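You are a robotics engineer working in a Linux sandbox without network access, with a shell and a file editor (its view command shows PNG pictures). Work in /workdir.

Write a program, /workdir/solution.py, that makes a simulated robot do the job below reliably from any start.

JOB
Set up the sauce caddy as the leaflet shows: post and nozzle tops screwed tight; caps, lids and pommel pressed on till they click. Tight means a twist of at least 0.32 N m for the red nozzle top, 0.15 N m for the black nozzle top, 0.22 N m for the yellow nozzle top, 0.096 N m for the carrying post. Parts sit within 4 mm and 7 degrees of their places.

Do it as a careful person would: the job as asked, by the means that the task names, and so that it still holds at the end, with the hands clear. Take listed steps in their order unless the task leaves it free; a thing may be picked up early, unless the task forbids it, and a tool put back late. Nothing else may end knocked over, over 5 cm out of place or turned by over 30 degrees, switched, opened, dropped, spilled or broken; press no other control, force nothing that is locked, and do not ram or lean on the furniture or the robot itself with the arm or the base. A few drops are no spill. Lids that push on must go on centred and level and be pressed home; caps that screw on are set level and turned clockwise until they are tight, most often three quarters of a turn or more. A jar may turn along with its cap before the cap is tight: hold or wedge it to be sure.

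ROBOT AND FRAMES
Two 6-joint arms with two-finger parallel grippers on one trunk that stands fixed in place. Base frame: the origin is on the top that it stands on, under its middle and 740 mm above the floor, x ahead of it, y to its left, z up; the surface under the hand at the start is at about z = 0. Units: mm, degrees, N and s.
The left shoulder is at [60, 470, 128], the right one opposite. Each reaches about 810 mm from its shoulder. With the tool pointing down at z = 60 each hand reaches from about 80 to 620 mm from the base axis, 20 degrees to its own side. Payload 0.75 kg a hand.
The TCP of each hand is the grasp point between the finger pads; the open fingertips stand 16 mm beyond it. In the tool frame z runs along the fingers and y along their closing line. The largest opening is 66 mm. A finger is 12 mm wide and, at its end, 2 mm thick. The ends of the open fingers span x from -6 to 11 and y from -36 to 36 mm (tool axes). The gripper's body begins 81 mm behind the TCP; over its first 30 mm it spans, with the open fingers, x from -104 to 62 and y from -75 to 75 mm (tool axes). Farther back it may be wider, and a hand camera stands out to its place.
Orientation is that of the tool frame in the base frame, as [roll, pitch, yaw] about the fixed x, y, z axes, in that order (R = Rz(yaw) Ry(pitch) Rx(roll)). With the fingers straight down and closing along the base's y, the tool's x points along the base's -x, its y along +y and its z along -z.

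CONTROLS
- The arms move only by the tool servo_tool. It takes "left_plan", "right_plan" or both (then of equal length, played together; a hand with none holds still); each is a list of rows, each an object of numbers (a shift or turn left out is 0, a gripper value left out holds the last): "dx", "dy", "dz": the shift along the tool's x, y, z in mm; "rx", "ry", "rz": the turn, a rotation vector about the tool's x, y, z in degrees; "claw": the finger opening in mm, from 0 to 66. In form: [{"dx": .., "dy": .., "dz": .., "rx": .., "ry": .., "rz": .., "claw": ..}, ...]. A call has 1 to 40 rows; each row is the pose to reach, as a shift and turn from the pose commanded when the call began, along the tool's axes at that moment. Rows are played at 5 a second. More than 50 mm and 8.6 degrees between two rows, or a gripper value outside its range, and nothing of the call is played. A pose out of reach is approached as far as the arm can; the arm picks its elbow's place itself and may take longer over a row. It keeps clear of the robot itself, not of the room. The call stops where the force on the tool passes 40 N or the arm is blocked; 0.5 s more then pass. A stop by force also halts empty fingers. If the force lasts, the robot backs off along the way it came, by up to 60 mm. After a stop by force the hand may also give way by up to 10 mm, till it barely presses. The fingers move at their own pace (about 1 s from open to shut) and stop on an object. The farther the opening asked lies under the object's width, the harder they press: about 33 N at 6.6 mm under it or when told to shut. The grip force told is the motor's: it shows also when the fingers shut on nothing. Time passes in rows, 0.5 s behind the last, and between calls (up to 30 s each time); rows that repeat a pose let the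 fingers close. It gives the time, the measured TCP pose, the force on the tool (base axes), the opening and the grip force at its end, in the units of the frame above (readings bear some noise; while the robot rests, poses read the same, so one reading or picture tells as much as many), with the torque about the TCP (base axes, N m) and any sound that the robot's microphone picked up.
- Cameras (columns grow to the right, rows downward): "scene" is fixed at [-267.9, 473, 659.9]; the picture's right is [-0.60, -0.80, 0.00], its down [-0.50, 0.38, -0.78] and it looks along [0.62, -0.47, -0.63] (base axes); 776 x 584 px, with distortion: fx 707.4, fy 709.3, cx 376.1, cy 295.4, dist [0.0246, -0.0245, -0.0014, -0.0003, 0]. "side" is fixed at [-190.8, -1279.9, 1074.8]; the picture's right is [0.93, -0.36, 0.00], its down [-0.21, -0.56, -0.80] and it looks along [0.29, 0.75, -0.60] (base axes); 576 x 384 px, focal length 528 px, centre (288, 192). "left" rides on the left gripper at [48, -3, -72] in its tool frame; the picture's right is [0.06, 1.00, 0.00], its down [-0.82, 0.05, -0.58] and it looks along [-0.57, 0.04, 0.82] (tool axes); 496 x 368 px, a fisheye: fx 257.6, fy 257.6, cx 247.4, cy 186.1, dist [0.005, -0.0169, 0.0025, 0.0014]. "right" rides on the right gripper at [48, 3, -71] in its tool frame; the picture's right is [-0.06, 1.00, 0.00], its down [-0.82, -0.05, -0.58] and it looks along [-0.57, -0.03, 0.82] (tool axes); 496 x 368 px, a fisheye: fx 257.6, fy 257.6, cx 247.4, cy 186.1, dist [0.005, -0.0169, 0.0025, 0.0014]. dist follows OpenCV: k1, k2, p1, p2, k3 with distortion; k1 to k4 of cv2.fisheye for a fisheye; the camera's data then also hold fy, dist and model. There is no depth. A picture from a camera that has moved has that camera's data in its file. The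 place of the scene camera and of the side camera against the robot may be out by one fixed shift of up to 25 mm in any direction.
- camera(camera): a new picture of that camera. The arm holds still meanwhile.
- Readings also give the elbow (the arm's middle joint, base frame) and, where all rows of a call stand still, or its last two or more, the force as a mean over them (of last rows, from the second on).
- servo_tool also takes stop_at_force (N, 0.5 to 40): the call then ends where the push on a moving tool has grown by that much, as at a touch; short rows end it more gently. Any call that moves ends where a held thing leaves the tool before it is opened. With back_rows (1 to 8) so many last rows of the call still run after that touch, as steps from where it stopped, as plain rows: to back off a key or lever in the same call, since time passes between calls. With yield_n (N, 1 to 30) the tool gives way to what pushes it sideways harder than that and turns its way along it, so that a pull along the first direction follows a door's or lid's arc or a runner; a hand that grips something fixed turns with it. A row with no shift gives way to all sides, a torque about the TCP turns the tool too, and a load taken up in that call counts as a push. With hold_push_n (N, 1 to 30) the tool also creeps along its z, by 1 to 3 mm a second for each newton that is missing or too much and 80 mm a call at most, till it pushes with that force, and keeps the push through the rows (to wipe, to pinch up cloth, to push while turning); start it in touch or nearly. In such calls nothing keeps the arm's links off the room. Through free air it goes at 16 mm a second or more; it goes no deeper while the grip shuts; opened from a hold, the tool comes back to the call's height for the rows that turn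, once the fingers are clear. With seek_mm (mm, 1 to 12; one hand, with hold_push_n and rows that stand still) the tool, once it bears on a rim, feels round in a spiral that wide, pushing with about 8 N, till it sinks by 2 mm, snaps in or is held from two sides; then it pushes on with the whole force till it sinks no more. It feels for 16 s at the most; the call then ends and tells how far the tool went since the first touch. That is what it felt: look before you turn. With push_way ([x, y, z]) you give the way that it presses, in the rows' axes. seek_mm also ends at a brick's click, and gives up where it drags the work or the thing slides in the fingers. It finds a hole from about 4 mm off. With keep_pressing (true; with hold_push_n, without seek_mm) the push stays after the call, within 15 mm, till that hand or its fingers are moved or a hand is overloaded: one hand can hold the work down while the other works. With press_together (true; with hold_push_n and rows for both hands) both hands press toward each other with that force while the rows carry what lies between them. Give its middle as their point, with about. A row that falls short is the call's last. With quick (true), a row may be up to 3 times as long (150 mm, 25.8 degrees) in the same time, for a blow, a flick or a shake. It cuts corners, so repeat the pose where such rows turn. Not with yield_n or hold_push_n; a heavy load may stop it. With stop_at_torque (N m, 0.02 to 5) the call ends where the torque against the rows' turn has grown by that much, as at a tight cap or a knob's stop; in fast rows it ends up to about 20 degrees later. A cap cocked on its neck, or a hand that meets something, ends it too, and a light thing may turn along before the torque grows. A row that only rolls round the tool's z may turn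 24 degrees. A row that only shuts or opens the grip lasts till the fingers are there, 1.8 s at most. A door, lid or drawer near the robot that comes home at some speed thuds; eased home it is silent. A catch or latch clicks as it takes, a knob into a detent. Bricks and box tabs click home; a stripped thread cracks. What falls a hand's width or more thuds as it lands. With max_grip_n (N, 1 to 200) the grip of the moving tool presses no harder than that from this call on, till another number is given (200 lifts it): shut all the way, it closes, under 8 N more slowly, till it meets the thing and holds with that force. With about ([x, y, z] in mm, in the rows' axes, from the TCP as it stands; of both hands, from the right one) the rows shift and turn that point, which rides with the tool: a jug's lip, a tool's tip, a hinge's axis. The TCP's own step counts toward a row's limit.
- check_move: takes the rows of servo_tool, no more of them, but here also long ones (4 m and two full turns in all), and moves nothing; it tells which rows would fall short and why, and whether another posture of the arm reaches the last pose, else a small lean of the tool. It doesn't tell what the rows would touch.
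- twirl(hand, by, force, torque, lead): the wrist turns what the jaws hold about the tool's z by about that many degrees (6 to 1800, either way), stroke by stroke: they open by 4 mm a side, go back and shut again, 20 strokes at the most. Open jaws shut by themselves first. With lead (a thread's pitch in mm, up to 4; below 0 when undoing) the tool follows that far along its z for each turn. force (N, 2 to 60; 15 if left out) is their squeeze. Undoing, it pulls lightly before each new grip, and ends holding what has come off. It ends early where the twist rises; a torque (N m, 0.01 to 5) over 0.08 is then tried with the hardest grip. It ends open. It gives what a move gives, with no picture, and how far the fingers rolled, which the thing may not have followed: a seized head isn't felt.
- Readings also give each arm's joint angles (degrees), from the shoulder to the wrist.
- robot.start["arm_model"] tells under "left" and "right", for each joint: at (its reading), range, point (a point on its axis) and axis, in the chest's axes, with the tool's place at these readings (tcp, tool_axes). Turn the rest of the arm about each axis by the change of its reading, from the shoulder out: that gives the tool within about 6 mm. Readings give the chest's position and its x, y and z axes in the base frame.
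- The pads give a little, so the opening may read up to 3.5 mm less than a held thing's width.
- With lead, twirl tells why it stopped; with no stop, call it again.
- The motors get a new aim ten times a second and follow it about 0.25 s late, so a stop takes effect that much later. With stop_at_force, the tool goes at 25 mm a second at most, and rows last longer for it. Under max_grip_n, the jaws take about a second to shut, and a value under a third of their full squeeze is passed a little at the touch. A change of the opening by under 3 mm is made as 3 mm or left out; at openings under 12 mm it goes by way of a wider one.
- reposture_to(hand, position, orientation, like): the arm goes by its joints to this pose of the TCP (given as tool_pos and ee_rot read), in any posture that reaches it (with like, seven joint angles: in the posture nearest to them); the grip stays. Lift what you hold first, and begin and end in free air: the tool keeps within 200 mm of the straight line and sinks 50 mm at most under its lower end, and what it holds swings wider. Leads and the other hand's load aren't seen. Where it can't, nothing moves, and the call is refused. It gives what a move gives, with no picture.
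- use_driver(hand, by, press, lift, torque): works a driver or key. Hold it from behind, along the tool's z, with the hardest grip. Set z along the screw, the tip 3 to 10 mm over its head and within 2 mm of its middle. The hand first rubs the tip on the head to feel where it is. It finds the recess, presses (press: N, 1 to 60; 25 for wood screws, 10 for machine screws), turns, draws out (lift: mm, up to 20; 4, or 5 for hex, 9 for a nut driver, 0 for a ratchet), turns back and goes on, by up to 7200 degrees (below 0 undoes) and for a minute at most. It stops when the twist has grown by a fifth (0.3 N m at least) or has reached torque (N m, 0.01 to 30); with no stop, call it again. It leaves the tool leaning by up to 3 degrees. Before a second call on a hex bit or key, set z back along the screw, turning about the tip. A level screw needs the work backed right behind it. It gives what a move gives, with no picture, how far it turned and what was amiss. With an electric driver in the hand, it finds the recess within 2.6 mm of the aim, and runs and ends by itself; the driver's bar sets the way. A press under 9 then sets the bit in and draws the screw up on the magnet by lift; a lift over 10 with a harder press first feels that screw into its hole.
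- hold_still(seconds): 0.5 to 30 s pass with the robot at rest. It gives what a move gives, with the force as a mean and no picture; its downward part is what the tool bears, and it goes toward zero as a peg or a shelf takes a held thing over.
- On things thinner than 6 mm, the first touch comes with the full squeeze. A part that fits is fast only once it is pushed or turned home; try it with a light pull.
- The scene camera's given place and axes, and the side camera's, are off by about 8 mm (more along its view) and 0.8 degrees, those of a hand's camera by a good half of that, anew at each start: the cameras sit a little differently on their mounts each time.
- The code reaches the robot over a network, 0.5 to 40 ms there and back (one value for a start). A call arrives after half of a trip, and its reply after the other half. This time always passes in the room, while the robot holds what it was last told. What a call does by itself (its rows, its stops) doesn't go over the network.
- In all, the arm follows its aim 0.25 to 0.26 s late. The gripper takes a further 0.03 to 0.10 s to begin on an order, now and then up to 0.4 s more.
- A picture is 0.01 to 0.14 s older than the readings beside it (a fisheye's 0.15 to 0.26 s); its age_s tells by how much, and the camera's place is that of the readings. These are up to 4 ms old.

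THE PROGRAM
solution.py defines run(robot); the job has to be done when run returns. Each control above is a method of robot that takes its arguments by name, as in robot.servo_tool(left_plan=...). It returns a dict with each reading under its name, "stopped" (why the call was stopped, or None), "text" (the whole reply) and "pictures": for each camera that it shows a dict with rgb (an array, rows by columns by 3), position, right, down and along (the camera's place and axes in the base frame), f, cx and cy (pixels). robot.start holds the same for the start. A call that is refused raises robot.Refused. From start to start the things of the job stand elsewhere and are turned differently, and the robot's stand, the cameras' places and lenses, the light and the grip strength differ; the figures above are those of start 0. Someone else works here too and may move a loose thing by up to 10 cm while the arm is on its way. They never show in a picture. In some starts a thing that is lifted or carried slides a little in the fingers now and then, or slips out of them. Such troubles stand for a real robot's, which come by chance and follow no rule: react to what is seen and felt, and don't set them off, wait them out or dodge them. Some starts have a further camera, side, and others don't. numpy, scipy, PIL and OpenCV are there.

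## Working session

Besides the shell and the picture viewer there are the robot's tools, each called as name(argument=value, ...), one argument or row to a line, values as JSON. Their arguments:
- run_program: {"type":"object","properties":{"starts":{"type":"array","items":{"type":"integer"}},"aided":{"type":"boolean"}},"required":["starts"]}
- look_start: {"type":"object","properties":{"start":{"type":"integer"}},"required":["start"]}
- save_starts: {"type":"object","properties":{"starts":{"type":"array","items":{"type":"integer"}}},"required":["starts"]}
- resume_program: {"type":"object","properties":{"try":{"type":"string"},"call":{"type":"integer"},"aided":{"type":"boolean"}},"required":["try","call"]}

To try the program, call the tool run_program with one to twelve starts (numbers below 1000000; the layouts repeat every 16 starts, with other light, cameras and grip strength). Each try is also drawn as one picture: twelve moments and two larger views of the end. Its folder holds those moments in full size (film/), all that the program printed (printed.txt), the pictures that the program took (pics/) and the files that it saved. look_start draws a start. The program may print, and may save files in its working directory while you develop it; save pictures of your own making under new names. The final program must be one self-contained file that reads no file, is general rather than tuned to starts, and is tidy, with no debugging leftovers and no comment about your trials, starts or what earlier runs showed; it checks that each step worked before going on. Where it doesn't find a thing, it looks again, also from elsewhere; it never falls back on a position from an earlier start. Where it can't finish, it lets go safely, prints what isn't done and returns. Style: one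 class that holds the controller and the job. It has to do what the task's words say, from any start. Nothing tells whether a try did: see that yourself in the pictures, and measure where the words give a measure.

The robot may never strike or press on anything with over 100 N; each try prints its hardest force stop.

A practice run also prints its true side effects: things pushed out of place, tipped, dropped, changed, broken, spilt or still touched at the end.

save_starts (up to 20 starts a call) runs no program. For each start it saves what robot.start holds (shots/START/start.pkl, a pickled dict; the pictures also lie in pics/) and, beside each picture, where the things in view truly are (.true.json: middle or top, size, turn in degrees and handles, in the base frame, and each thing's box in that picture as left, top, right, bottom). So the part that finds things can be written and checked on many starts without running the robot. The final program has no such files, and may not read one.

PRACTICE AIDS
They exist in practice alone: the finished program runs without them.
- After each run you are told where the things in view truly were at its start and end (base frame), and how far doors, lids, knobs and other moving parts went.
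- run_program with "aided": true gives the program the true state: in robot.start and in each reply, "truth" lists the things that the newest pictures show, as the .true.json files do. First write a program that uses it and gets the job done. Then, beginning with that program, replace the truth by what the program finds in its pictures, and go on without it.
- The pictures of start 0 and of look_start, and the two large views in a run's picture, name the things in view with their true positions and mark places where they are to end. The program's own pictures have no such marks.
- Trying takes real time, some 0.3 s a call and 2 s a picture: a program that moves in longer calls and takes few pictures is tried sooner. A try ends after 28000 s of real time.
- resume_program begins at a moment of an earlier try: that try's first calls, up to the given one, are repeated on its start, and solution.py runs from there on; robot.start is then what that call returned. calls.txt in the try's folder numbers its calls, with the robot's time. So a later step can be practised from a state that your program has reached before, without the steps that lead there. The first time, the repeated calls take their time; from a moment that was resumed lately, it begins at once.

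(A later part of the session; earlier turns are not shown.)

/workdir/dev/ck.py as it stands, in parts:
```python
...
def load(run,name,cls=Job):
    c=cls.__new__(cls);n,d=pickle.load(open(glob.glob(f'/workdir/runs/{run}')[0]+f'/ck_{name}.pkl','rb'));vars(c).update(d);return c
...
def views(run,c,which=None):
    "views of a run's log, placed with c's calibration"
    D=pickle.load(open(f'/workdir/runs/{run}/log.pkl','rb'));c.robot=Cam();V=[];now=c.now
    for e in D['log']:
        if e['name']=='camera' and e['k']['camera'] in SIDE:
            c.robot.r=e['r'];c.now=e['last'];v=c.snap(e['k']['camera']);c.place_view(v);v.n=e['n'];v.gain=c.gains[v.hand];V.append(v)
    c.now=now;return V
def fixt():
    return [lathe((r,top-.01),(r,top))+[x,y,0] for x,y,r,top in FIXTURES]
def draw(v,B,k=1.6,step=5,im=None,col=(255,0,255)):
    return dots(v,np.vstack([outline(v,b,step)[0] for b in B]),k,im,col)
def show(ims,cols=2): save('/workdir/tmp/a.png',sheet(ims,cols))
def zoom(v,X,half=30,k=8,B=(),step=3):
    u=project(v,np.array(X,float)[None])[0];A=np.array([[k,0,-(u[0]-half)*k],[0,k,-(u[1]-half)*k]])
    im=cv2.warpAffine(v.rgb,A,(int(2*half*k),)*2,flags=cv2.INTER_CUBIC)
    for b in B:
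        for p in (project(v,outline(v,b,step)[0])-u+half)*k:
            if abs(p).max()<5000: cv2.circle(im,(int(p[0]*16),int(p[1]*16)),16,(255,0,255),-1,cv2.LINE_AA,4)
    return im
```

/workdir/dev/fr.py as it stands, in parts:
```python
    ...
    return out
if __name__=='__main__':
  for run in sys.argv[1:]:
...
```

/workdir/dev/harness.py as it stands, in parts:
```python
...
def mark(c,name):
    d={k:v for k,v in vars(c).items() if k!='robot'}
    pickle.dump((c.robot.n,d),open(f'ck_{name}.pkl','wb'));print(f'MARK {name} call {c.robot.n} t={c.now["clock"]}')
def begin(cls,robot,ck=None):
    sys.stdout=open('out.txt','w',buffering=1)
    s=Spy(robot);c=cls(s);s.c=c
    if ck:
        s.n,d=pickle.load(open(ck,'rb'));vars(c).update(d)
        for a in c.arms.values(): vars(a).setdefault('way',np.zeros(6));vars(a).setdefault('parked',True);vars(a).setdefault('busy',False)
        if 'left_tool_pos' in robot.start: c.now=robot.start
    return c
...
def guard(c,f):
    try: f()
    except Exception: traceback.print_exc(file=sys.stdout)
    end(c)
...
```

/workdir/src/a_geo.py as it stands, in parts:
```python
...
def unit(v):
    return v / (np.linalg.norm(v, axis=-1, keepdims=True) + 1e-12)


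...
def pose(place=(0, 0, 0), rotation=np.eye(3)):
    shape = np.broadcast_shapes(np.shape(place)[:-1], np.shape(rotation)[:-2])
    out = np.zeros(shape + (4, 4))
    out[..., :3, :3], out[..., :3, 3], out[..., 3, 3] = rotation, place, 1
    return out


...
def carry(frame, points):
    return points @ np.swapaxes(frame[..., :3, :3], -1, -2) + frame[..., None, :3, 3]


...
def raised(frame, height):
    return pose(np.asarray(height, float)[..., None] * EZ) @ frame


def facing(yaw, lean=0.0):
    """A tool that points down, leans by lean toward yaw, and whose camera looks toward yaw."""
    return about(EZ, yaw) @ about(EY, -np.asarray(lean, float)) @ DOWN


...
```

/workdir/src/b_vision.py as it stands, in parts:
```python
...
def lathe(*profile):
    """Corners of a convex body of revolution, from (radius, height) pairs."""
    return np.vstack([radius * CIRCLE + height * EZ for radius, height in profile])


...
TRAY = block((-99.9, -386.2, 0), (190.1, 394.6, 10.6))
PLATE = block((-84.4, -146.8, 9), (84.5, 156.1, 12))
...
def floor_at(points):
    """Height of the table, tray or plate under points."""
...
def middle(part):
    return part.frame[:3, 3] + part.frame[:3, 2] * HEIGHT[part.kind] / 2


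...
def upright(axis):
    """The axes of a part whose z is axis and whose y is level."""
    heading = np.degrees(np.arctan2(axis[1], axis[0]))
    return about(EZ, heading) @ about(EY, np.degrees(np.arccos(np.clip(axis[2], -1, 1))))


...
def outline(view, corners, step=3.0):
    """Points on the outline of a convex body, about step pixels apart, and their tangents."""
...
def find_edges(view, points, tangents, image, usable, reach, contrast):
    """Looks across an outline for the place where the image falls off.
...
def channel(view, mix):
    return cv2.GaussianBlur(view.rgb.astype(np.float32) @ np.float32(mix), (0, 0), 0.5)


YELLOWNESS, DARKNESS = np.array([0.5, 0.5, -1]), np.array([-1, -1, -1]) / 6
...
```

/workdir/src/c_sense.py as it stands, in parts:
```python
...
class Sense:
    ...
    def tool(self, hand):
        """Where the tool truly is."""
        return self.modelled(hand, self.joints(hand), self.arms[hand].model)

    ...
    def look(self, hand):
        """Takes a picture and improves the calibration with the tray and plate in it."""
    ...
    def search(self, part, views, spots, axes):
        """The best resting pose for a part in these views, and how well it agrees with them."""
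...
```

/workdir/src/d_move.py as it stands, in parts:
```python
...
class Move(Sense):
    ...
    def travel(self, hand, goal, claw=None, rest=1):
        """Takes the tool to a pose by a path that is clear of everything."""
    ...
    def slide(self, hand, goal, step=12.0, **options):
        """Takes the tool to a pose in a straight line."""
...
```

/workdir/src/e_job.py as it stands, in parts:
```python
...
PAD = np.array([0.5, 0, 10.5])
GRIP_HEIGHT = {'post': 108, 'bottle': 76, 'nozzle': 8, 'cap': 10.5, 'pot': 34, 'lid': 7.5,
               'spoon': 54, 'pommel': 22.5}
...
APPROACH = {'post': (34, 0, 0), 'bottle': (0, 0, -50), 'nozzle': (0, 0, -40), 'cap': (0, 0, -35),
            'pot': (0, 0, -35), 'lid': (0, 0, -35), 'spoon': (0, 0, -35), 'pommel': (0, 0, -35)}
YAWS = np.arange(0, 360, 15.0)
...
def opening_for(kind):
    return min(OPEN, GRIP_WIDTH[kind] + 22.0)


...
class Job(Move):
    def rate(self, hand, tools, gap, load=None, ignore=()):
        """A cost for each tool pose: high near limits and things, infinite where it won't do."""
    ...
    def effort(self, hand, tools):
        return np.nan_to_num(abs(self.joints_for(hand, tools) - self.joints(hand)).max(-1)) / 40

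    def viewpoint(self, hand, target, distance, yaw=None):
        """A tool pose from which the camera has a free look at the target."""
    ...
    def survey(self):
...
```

```bash
cd /workdir; cut -c1-220 runs/024_start4/out.txt
```

```text
claw right -> 39.70  [256]
  hand_over yellow bottle -> {cost=4.72 hand=left grip=<[-1.7  0.  86.4] z[ 11.9  -0.  -56. ]> lean=12 goal=<[-159.7  -50.2    0. ] z[-0.  -0.  57.3]>}  [261]
    >take yellow bottle left <[-1.7  0.  86.4] z[ 11.9  -0.  -56. ]> [261] t=378.3
      look left -> agree 96  [263]
      refit yellow bottle -> 0.92 <[-53.9 422.    0.4] z[ 0.1 -0.  57.3]> [263]
      settle left -> [1.7 2.  1.2]  [263]
      settle left -> [0.5 0.1 0.1]  [264]
      look left -> agree 56  [265]
      refit yellow bottle -> 0.88 <[-53.9 422.5   1. ] z[ 0.1 -0.1 57.3]> [265]
      settle left -> [ 0.1 -0.  -0.5]  [265]
      claw left -> 46.10  [266]
    take yellow bottle -> None <[-53.9 422.5   1. ] z[ 0.1 -0.1 57.3]> [267]
    look left -> agree 74  [269]
    check_hold left -> (0.94,137) <[16.3 -0.4 86.4] z[-11.3   0.6 -56.2]> [269]
    claw left -> 65.90  [271]
    look left -> agree 133  [273]
    refit yellow bottle -> 0.77 <[-158.2  -50.8    1.8] z[ 0.  -0.  57.3]> [273]
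  shift yellow bottle -> None  [273]
  >take yellow bottle right <[ 0.4  0.3 86.5] z[  0.   -0.  -57.3]> [273] t=395.0
    look right -> agree 147  [276]
    refit yellow bottle -> 0.74 <[-157.2  -51.1    0.8] z[ 0.  -0.  57.3]> [276]
    settle right -> [ 0.9 -0.4 -0.5]  [277]
    settle right -> [-1.1 -0.8  0.9]  [279]
    look right -> agree 93  [280]
    refit yellow bottle -> 0.66 <[-157.6  -49.5   -0.1] z[ 0.1 -0.  57.3]> [280]
    settle right -> [ 1.4  0.2 -0.1]  [283]
    claw right -> 46.70  [284]
  take yellow bottle -> None <[-157.6  -49.5   -0.1] z[ 0.1 -0.  57.3]> [285]
fetch yellow bottle -> (right,<[ 50. -40.  12.] z[-0.  -0.  57.3]>)  [285]
 r tcp [-156.1  -48.9  116. ] z [ 0.1 -0.1] gap 46.7 grip 33.4 F [0.7, 0.1, -6.5] M [0.27, -0.08, 0.0] t 410.0
look right -> agree 91  [286]
check_hold right -> (0.82,173) <[ 1.6  0.5 88.1] z[  0.4   0.1 -57.3]> [286]
 r tcp [ 54.8 -38.2 147.2] z [-0.5  0.9] gap 46.7 grip 32.3 F [-8.8, -11.9, -3.3] M [0.25, -0.31, 0.01] t 412.7
look right -> agree 69  [288]
check_hold right -> (0.94,164) <[ 1.5  0.4 88.1] z[  0.4   0.1 -57.3]> [288]
settle right -> [ 0.5 -0.3 -2.1]  [290]
in [-1.   0.9 20.8]
 r tcp [ 51.2 -40.  120.9] z [-0.5  0.3] gap 46.7 grip 32.6 F [2.1, 2.5, 4.9] M [-0.29, 0.1, 0.0] t 415.0
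down [-1.2  0.8  0.5]
 r tcp [ 50.8 -39.7 100.7] z [-0.3  0.1] gap 46.7 grip 33.0 F [3.7, 5.6, 10.8] M [-0.46, 0.34, -0.04] t 416.0
claw right -> 65.60  [293]
look right -> agree 93  [295]
MARK yellow call 295 t=419.9
  >take black bottle left <[ 0.3  0.4 86.5] z[ -0.    0.  -57.3]> [295] t=419.9
    look left -> agree 74  [298]
    refit black bottle -> 0.49 <[128.5 358.9   9.3] z[-0.   0.  57.3]> [298]
    settle left -> [ 1.7 -0.1  1.5]  [299]
    settle left -> [ 0.5  0.5 -0.8]  [301]
    look left -> agree 69  [302]
    refit black bottle -> 0.51 <[130.2 358.5   9.2] z[-0.  -0.  57.3]> [302]
    settle left -> [ 0.9 -0.7 -0.1]  [305]
    claw left -> 46.70  [306]
  take black bottle -> None <[130.2 358.5   9.2] z[-0.  -0.  57.3]> [307]
fetch black bottle -> (left,<[50. 40. 12.] z[-0.   0.  57.3]>)  [307]
 l tcp [130.  358.7 124.7] z [ 0.1 -0.1] gap 46.7 grip 32.7 F [0.8, 0.7, -7.8] M [-0.22, -0.19, 0.02] t 433.3
look left -> agree 73  [308]
check_hold left -> (0.52,29) <[ 1.2  1.7 87.2] z[ -0.5  -0.5 -57.3]> [308]
 l tcp [ 52.8  38.  145.4] z [ 0.8 -0.2] gap 46.7 grip 32.4 F [-1.4, 2.8, 2.3] M [0.31, 0.05, -0.01] t 437.0
look left -> agree 115  [310]
check_hold left -> (0.64,38) <[ 8.7  1.9 85.6] z[ -4.4  -0.6 -57.1]> [310]
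settle left -> [-0.5 -1.2  1. ]  [315]
in [-2.7 -0.1 20. ]
 l tcp [ 49.   41.3 118.1] z [1.6 4.3] gap 46.7 grip 33.1 F [14.3, -28.6, 3.6] M [0.17, 0.29, -0.03] t 442.1
down [-2.5 -0.4  5.2]
 l tcp [ 48.7  41.8 103.2] z [1.9 3.8] gap 46.7 grip 33.1 F [9.0, -22.0, 7.1] M [0.25, 0.23, -0.01] t 443.0
claw left -> 65.90  [318]
look left -> agree 128  [320]
MARK black call 320 t=445.9
  >take red bottle left <[ 0.   0.5 86.5] z[ -0.   -0.  -57.3]> [320] t=445.9
    look left -> agree 68  [322]
    refit red bottle -> 0.62 <[174.7 442.3  -0.4] z[-0.  -0.  57.3]> [322]
    settle left -> [ 1.8 -0.1 -0.2]  [323]
    settle left -> [0.3 0.4 1.7]  [324]
    look left -> agree 69  [325]
    !refit red bottle Trouble('the red bottle is not where it was') [325]
  !take red bottle Trouble('the red bottle is not where it was') [325]
!fetch red bottle Trouble('the red bottle is not where it was') [325]
Traceback (most recent call last):
  File "/workdir/dev/harness.py", line 29, in guard
    try: f()
         ~^^
  File "solution.py", line 14, in f
    h,goal=c.fetch(p,np.array([50,SAUCES[col],12.]),LEANS);st(c,h)
           ~~~~~~~^^^^^^^^^^^^^^^^^^^^^^^^^^^^^^^^^^^^^^^^
  File "/workdir/dev/harness.py", line 63, in g
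    try: r=f(s,*a,**k)
           ~^^^^^^^^^^
  File "/workdir/src/e_job.py", line 238, in fetch
    self.take(part, way.hand, way.grip)
    ~~~~~~~~~^^^^^^^^^^^^^^^^^^^^^^^^^^
  File "/workdir/dev/harness.py", line 63, in g
    try: r=f(s,*a,**k)
           ~^^^^^^^^^^
  File "/workdir/src/e_job.py", line 204, in take
    self.refit(part, self.look(hand), 6)
    ~~~~~~~~~~^^^^^^^^^^^^^^^^^^^^^^^^^^
  File "/workdir/dev/harness.py", line 63, in g
    try: r=f(s,*a,**k)
           ~^^^^^^^^^^
  File "/workdir/src/e_job.py", line 181, in refit
    raise Trouble(f'the {part.name} is not where it was')
d_move.Trouble: the red bottle is not where it was
MARK end call 325 t=452.4
```

```bash
cd /workdir/dev; cat > w1.py <<'E'
from ck import *
import sys,re
def frames(run):
    "part poses by call number from the trace"
    out={}
    for l in open(f'/workdir/runs/{run}/out.txt'):
        m=re.search(r'(refit|check_hold|inspect) (.*?) -> .*<\[(.*?)\] z\[(.*?)\]> \[(\d+)\]',l)
        if m:
            z=unit(np.array(m[4].split(),float));out[int(m[5])]=(m[1],m[2],pose(np.array(m[3].split(),float),upright(z)))
    return out
if __name__=='__main__':
    run=sys.argv[1];ns=[int(a) for a in sys.argv[2:]];c=load(run,'end');F=frames(run);ims=[];kind='bottle'
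    for v in views(run,c):
        if v.n in F and F[v.n][0]!='check_hold': kind=F[v.n][1].split()[-1]
        if v.n in ns:
            B=[TRAY,PLATE]+fixt()
            if v.n in F: B+=[carry(v.tool@F[v.n][2] if F[v.n][0]=='check_hold' else F[v.n][2],b) for b in BODIES[kind]]
            im=draw(v,B,1.3 if len(ns)>4 else 1.9);cv2.putText(im,str(v.n),(5,20),0,.7,(255,255,255),2);ims.append(im)
    show(ims,3 if len(ns)>4 else 2)
E
python w1.py 024_start4 263 265 269 280 288 295 302 310 325
```

```text
(no output)
```

View /workdir/tmp/a.png

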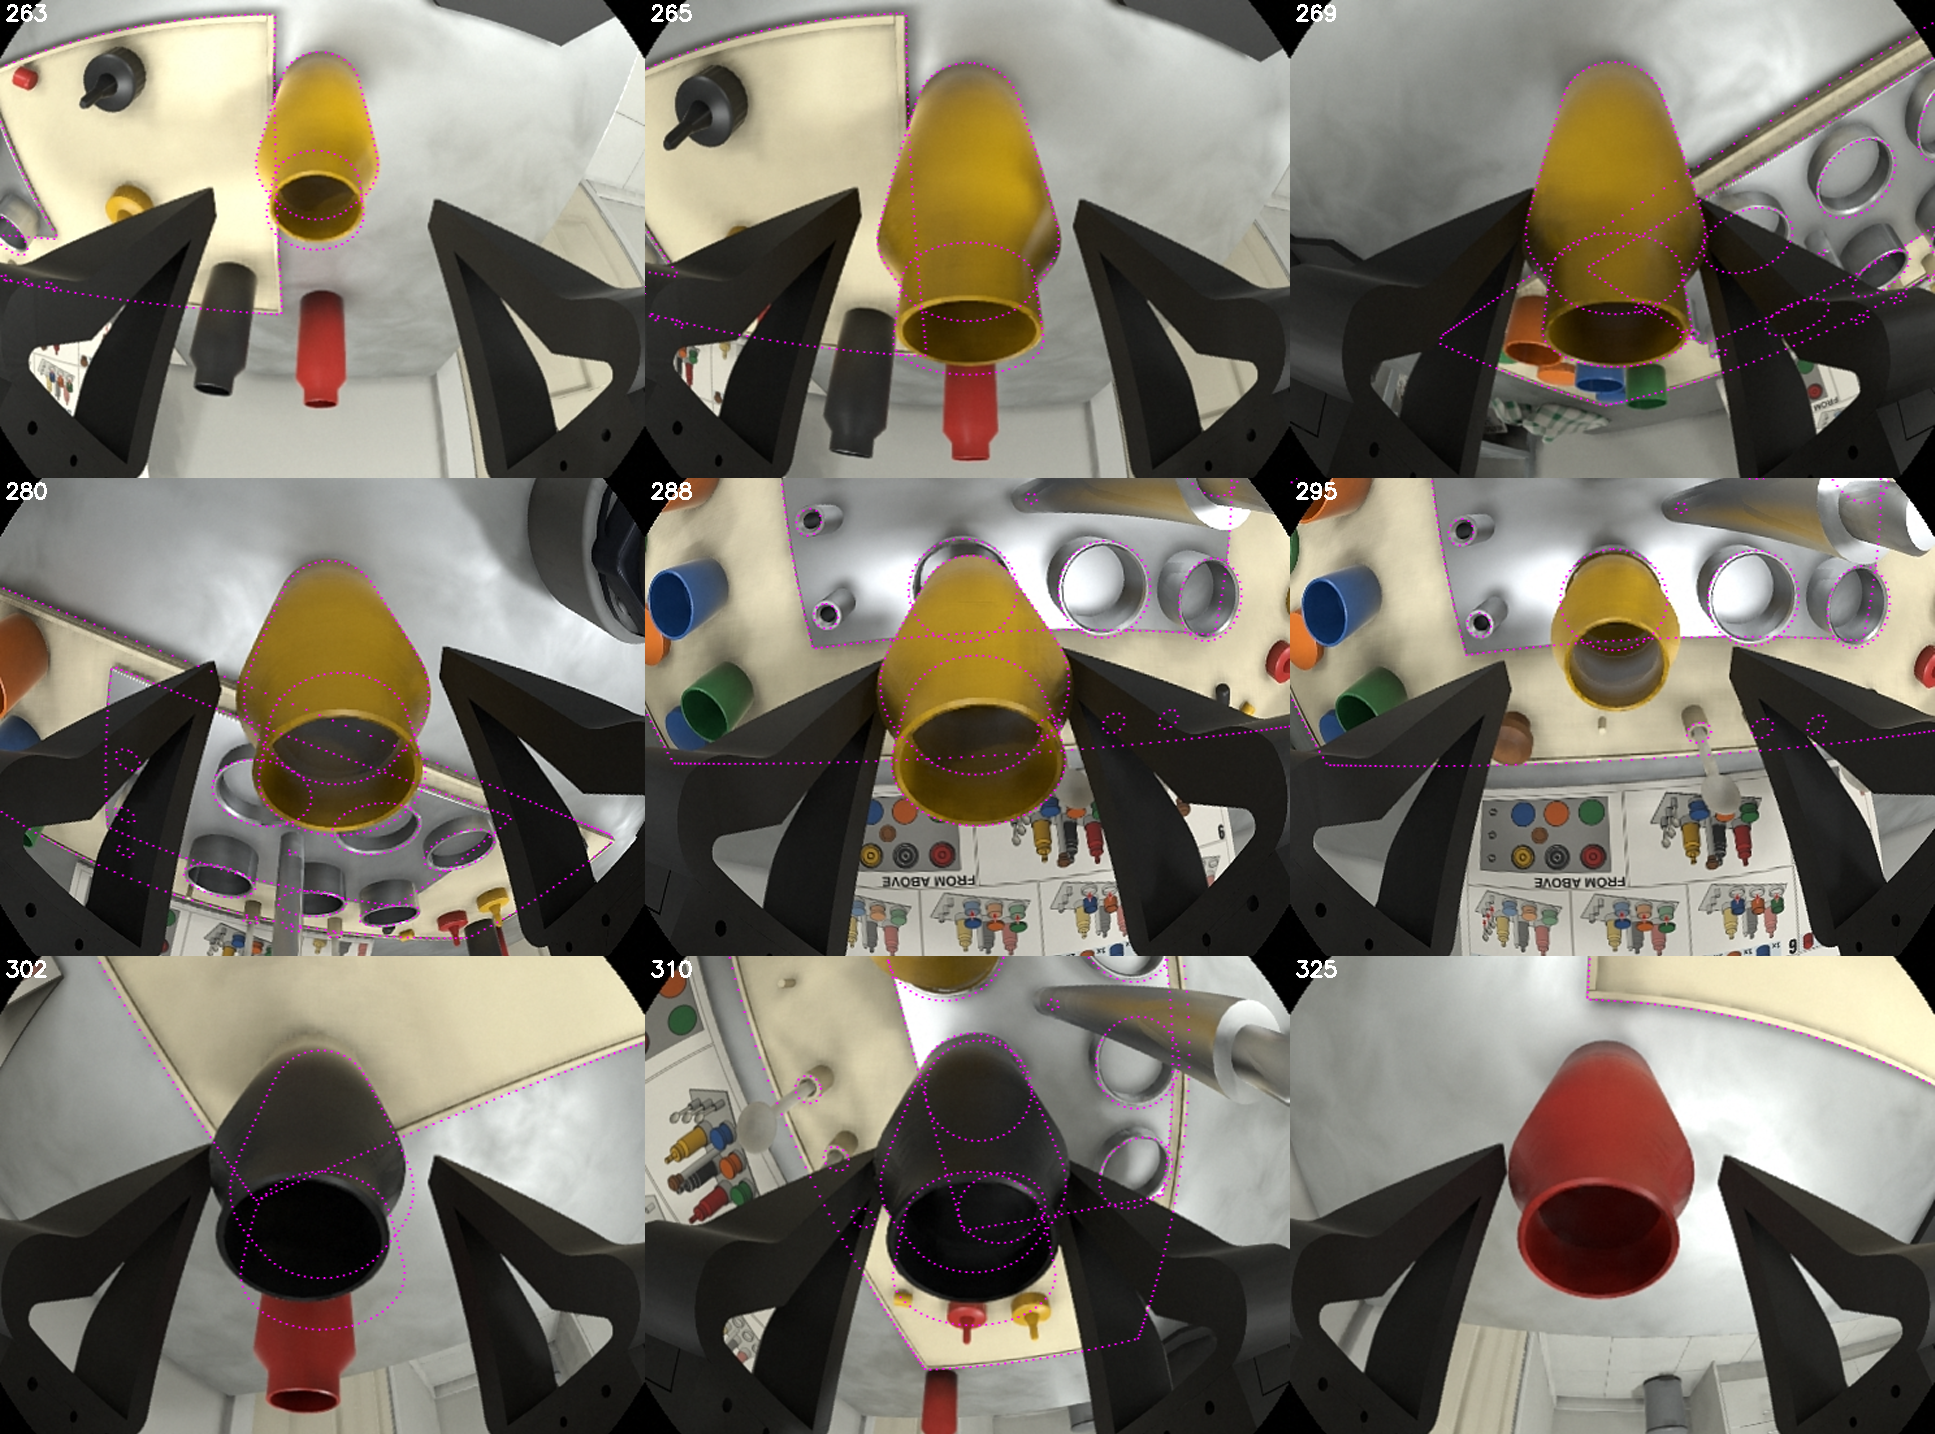

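```bash
cd /workdir/dev; cat > w2.py <<'E'
from ck import *
import b_vision as B
rows={}
for run,ckn in [(r.split('/')[-1],'survey') for r in glob.glob('/workdir/runs/013_start*')]+[('024_start4','end')]+[(r.split('/')[-1],'end') for r in glob.glob('/workdir/runs/010_start*')]:
    try: c=load(run,ckn);V=views(run,c)
    except Exception as e: print(run,e);continue
    for v in V:
        y=channel(v,YELLOWNESS)
        for name,body,sign in(('tray',TRAY,1),('plate',PLATE,-1)):
            P,off,S=find_edges(v,*outline(v,body,4.),sign*y,v.free,4,7)
            for p,o,s in zip(P,off,S):
                for ax in(0,1):
                    for k in(0,-1):
                        if abs(p[ax]-body[k,ax])<.01 and min(abs(p[1-ax]-body[[0,-1],1-ax]))>3:
                            top=abs(p[2]-body[-1,2])<.01
                            rows.setdefault((name,ax,k,top),[]).append((s[ax],s[2],o))
for k,r in sorted(rows.items()):
    r=np.array(r);w=np.ones(len(r))
    for it in range(10):
        x=np.linalg.lstsq(r[:,:2]*w[:,None],r[:,2]*w,rcond=None)[0];e=r[:,2]-r[:,:2]@x;w=1/(1+(e/.5)**2)
    print(k,len(r),x.round(2),'mad',np.median(abs(e)).round(2),'slope range',np.percentile(r[:,1]/r[:,0],[5,50,95]).round(2))
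E
python w2.py; python - <<'E'
import sys;sys.path.insert(0,'/workdir/dev')
from ck import *
c=load('022_start4','end');V=views('022_start4',c)
ims=[zoom(v,[0,0,15],45,7,[lathe((9,z-.001),(9,z)) for z in(12,15)],4) for v in (V[0],V[-1])]
c=load('024_start4','end');V=views('024_start4',c);v=[v for v in V if v.n==295][0]
ims+=[zoom(v,X,45,7,[PLATE],6) for X in([84,-146,12],[-40,-146,12])]
v=[v for v in V if v.n==280][0]
ims+=[zoom(v,X,45,7,[PLATE],6) for X in([-84,-146,12],)]
v=[v for v in V if v.n==269][0]
ims+=[zoom(v,X,45,7,[PLATE],6) for X in([-84,-30,12],)]
show(ims,3)
E
```

```text
('plate', 0, -1, np.False_) 197 [-0.9 -2.8] mad 0.29 slope range [-0.3 -0.3 -0.2]
('plate', 0, -1, np.True_) 1102 [0.1 0.4] mad 0.3 slope range [0.1 0.3 0.6]
('plate', 0, 0, np.False_) 685 [-0.4  1.6] mad 0.3 slope range [0.  0.1 0.8]
('plate', 0, 0, np.True_) 402 [0.1 2. ] mad 0.19 slope range [-0.9 -0.3 -0. ]
('plate', 1, -1, np.False_) 441 [-0.1  0.1] mad 0.17 slope range [-1.4 -0.3 -0.1]
('plate', 1, -1, np.True_) 268 [-0.2  1. ] mad 0.38 slope range [0.8 1.  1.3]
('plate', 1, 0, np.False_) 443 [-1.2  3.2] mad 0.28 slope range [0.  0.4 0.5]
('plate', 1, 0, np.True_) 498 [0.1 0.5] mad 0.24 slope range [-1.3 -0.8 -0.3]
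('tray', 0, -1, np.True_) 2171 [-0.1 -0.3] mad 0.3 slope range [0.1 0.6 2.2]
('tray', 0, 0, np.False_) 922 [-0.1  0.9] mad 0.28 slope range [0.  0.1 0.6]
('tray', 0, 0, np.True_) 1304 [-0.2 -0.9] mad 0.23 slope range [-1.  -0.3 -0. ]
('tray', 1, -1, np.False_) 57 [0.7 4.6] mad 0.27 slope range [-0.2 -0.1 -0.1]
('tray', 1, -1, np.True_) 949 [ 0.2 -1. ] mad 0.25 slope range [0.  0.4 2. ]
('tray', 1, 0, np.True_) 493 [0.1 0.1] mad 0.23 slope range [-2.1 -0.3 -0.2]
```

View /workdir/tmp/a.png

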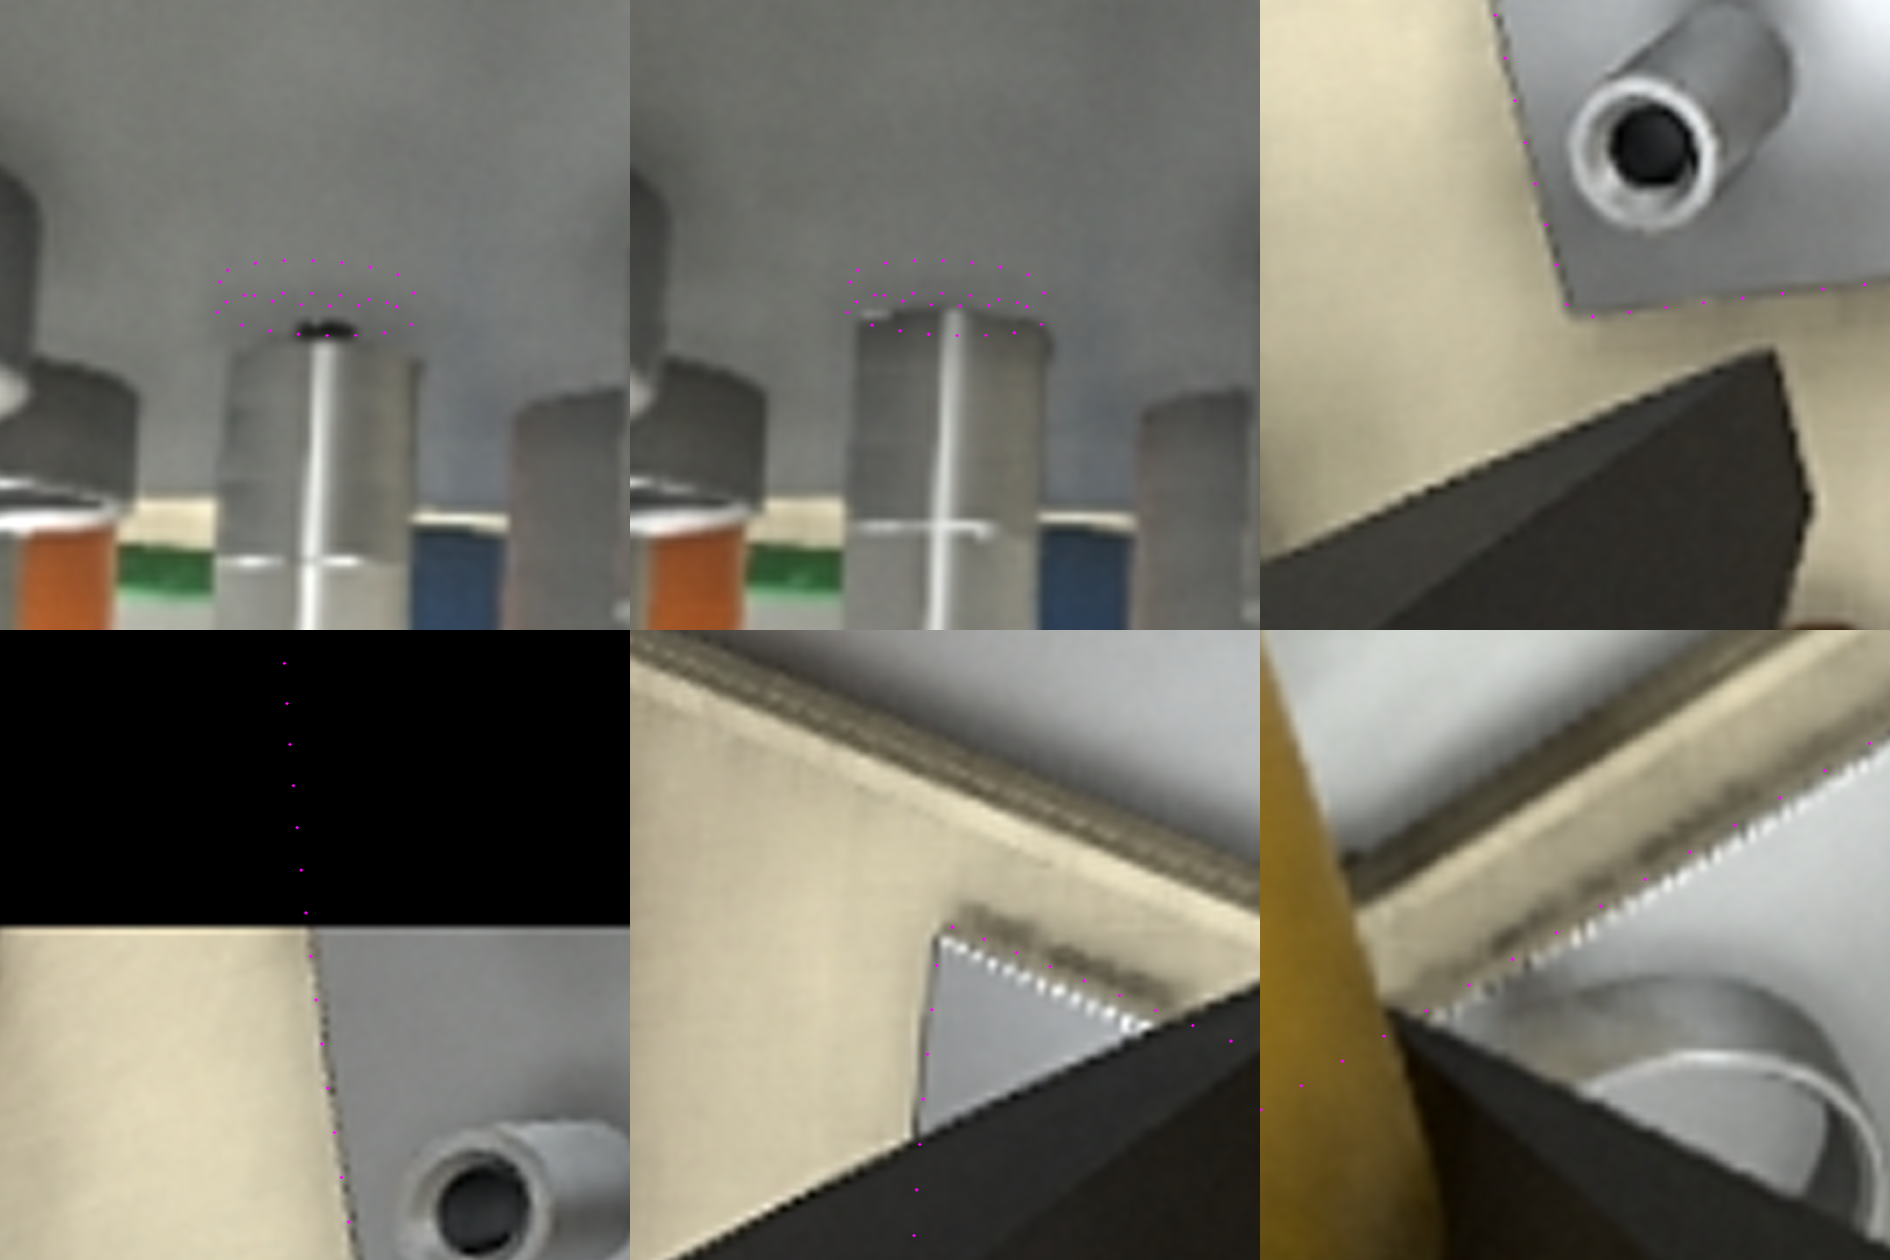

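```bash
cd /workdir
python - <<'E'
import json
print(json.dumps(json.load(open('/workdir/shots/7/pics/000_scene.true.json')))[:3500])
E
cat dev/studs.py; ls shots/7 shots/7/pics
```

```text
{"time_s": 0.0, "things": [{"name": "red squeeze bottle", "centre": [291.0, 338.0, 66.0], "size": [48.0, 48.0, 114.0], "yaw": -91.0, "tilt": 0, "foot_top_z": [9.0, 123.0], "box": [248, 182, 277, 244]}, {"name": "black squeeze bottle", "centre": [425.0, 443.0, 57.0], "size": [48.0, 48.0, 114.0], "yaw": -120.0, "tilt": 0, "foot_top_z": [0.0, 114.0], "box": [265, 149, 290, 207]}, {"name": "yellow squeeze bottle", "centre": [78.0, 249.0, 57.0], "size": [48.0, 48.0, 114.0], "yaw": 150.0, "tilt": 0, "foot_top_z": [0.0, 114.0], "box": [186, 244, 220, 313]}, {"name": "green relish pot", "centre": [357.0, -225.0, 31.0], "size": [50.0, 49.0, 44.0], "yaw": -90.0, "tilt": 0, "foot_top_z": [9.0, 53.0], "box": [509, 312, 544, 352]}, {"name": "relish spoon", "centre": [377.0, 110.0, 60.0], "size": [23.0, 8.0, 101.0], "yaw": -90.0, "tilt": 0, "foot_top_z": [9.0, 110.0], "box": [374, 216, 384, 254]}, {"name": "orange relish pot", "centre": [164.0, -204.0, 31.0], "size": [50.0, 49.0, 44.0], "yaw": -143.0, "tilt": 0, "foot_top_z": [9.0, 53.0], "box": [425, 361, 460, 405]}, {"name": "relish spoon", "centre": [377.0, 60.0, 60.0], "size": [23.0, 8.0, 101.0], "yaw": -90.0, "tilt": 0, "foot_top_z": [9.0, 110.0], "box": [395, 225, 405, 264]}, {"name": "blue relish pot", "centre": [267.0, -225.0, 31.0], "size": [50.0, 49.0, 44.0], "yaw": -90.0, "tilt": 0, "foot_top_z": [9.0, 53.0], "box": [477, 336, 512, 378]}, {"name": "relish spoon", "centre": [377.0, 10.0, 60.0], "size": [23.0, 8.0, 101.0], "yaw": -90.0, "tilt": 0, "foot_top_z": [9.0, 110.0], "box": [417, 234, 427, 274]}, {"name": "red nozzle top", "centre":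 [330.0, 221.0, 31.0], "size": [40.0, 40.0, 44.0], "yaw": 174.0, "tilt": 0, "foot_top_z": [9.0, 53.0], "box": [310, 231, 331, 257]}, {"name": "red tip cap", "centre": [115.0, 153.0, 9.0], "size": [14.0, 14.0, 18.0], "yaw": -133.0, "tilt": 180, "foot_top_z": [0.0, 18.0]}, {"name": "black nozzle top", "centre": [182.0, 422.0, 22.0], "size": [40.0, 40.0, 44.0], "yaw": -93.0, "tilt": 0, "foot_top_z": [0.0, 44.0], "box": [181, 227, 200, 253]}, {"name": "black tip cap", "centre": [290.0, 289.0, 16.0], "size": [14.0, 14.0, 18.0], "yaw": 125.0, "tilt": 90, "foot_top_z": [7.0, 25.0], "box": [276, 239, 285, 250]}, {"name": "yellow nozzle top", "centre": [364.0, 327.0, 31.0], "size": [40.0, 40.0, 44.0], "yaw": -114.0, "tilt": 0, "foot_top_z": [9.0, 53.0], "box": [285, 207, 305, 231]}, {"name": "yellow tip cap", "centre": [404.0, 375.0, 16.0], "size": [14.0, 14.0, 18.0], "yaw": 152.0, "tilt": 90, "foot_top_z": [7.0, 25.0], "box": [289, 205, 298, 213]}, {"name": "green pot lid", "centre": [-36.0, -303.0, 6.0], "size": [57.0, 57.0, 12.0], "yaw": -173.0, "tilt": 0, "foot_top_z": [0.0, 12.0], "box": [383, 489, 427, 530]}]}
STUD={0:(277,-55),1:(277,-55),2:(277,-55),3:(277,-55),4:(277,-55),10:(277,-55),5:(327,-105),8:(327,-105),6:(327,-55),7:(227,-5),15:(227,-5),9:(277,-5),14:(277,-5),11:(277,45),12:(327,-5),13:(291,-69)}
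shots/7:
pics
start.pkl

shots/7/pics:
000_left.json
000_left.png
000_left.true.json
000_right.json
000_right.png
000_right.true.json
000_scene.json
000_scene.png
000_scene.true.json
000_side.json
000_side.png
000_side.true.json
```

```bash
cd /workdir; cat > solution.py <<'E'
import sys; sys.path[:0]=['/workdir/src','/workdir/dev']
from e_job import *
from harness import *
def run(robot):
    c=begin(Job,robot)
    def f():
        c.survey();mark(c,'survey')
        T=robot.start['truth'];sp=[t['centre'] for t in T if 'spoon' in t['name']];O=np.array([sp[0][0]-150,np.mean([s[1] for s in sp])-65,0]);print(O,len(sp))
        known=set()
        for t in T:
            w=t['name'].split();k={'squeeze':'bottle','relish':'pot','nozzle':'nozzle','pot':'lid'}.get(w[1])
            if k: p=c.parts[w[0]+' '+k];p.frame=pose(np.array([*t['centre'][:2],t['foot_top_z'][0]])-O);known.add(p.name)
        rng=np.random.default_rng(int(abs(O[0]*O[1])))
        for kinds,h in((('bottle','nozzle','cap'),'left'),(('pot','lid','pommel'),'right')):
          for p in list(c.parts.values()):
            if p.kind not in kinds or p.frame is None: continue
            for rep in range(2 if p.kind in('cap','pommel') else 1):
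              try:
                lean=0 if rep==0 and rng.random()<.7 else rng.choice([-24,24,36])
                G=pose(middle(p)*[1,1,0]+EZ*(floor_at(middle(p))+(7 if p.kind=='cap' else GRIP_HEIGHT[p.kind])),facing(YAWS,lean))@pose(-PAD);A=G@pose(APPROACH[p.kind])
                k=c.rate(h,G,66,ignore=[p])+c.rate(h,A,66,ignore=[p])+c.effort(h,A)+rng.random(24)*3
                i=k.argmin()
                if k[i]>25: print('skip',p.name);continue
                c.travel(h,A[i],claw=opening_for(p.kind));c.look(h);print(c.robot.n,p.name,'hover',lean)
                if p.name in known:
                    c.slide(h,raised(G[i],3),rest=1);c.look(h);print(c.robot.n,p.name,'grip');c.slide(h,A[i])
              except Trouble as e: print(p.name,e)
          for X,d in(((50,80,30),170),((-50,40,20),170),((150,65,60),190)) if h=='left' else (((0,-118,40),150),((0,0,20),170),((150,-55,90),200),((150,15,60),180)):
              try: c.travel(h,c.viewpoint(h,np.array(X,float),d+60),claw=66);c.look(h);print(c.robot.n,X)
              except Trouble as e: print(X,e)
    guard(c,f)
E
```

```text
(no output)
```

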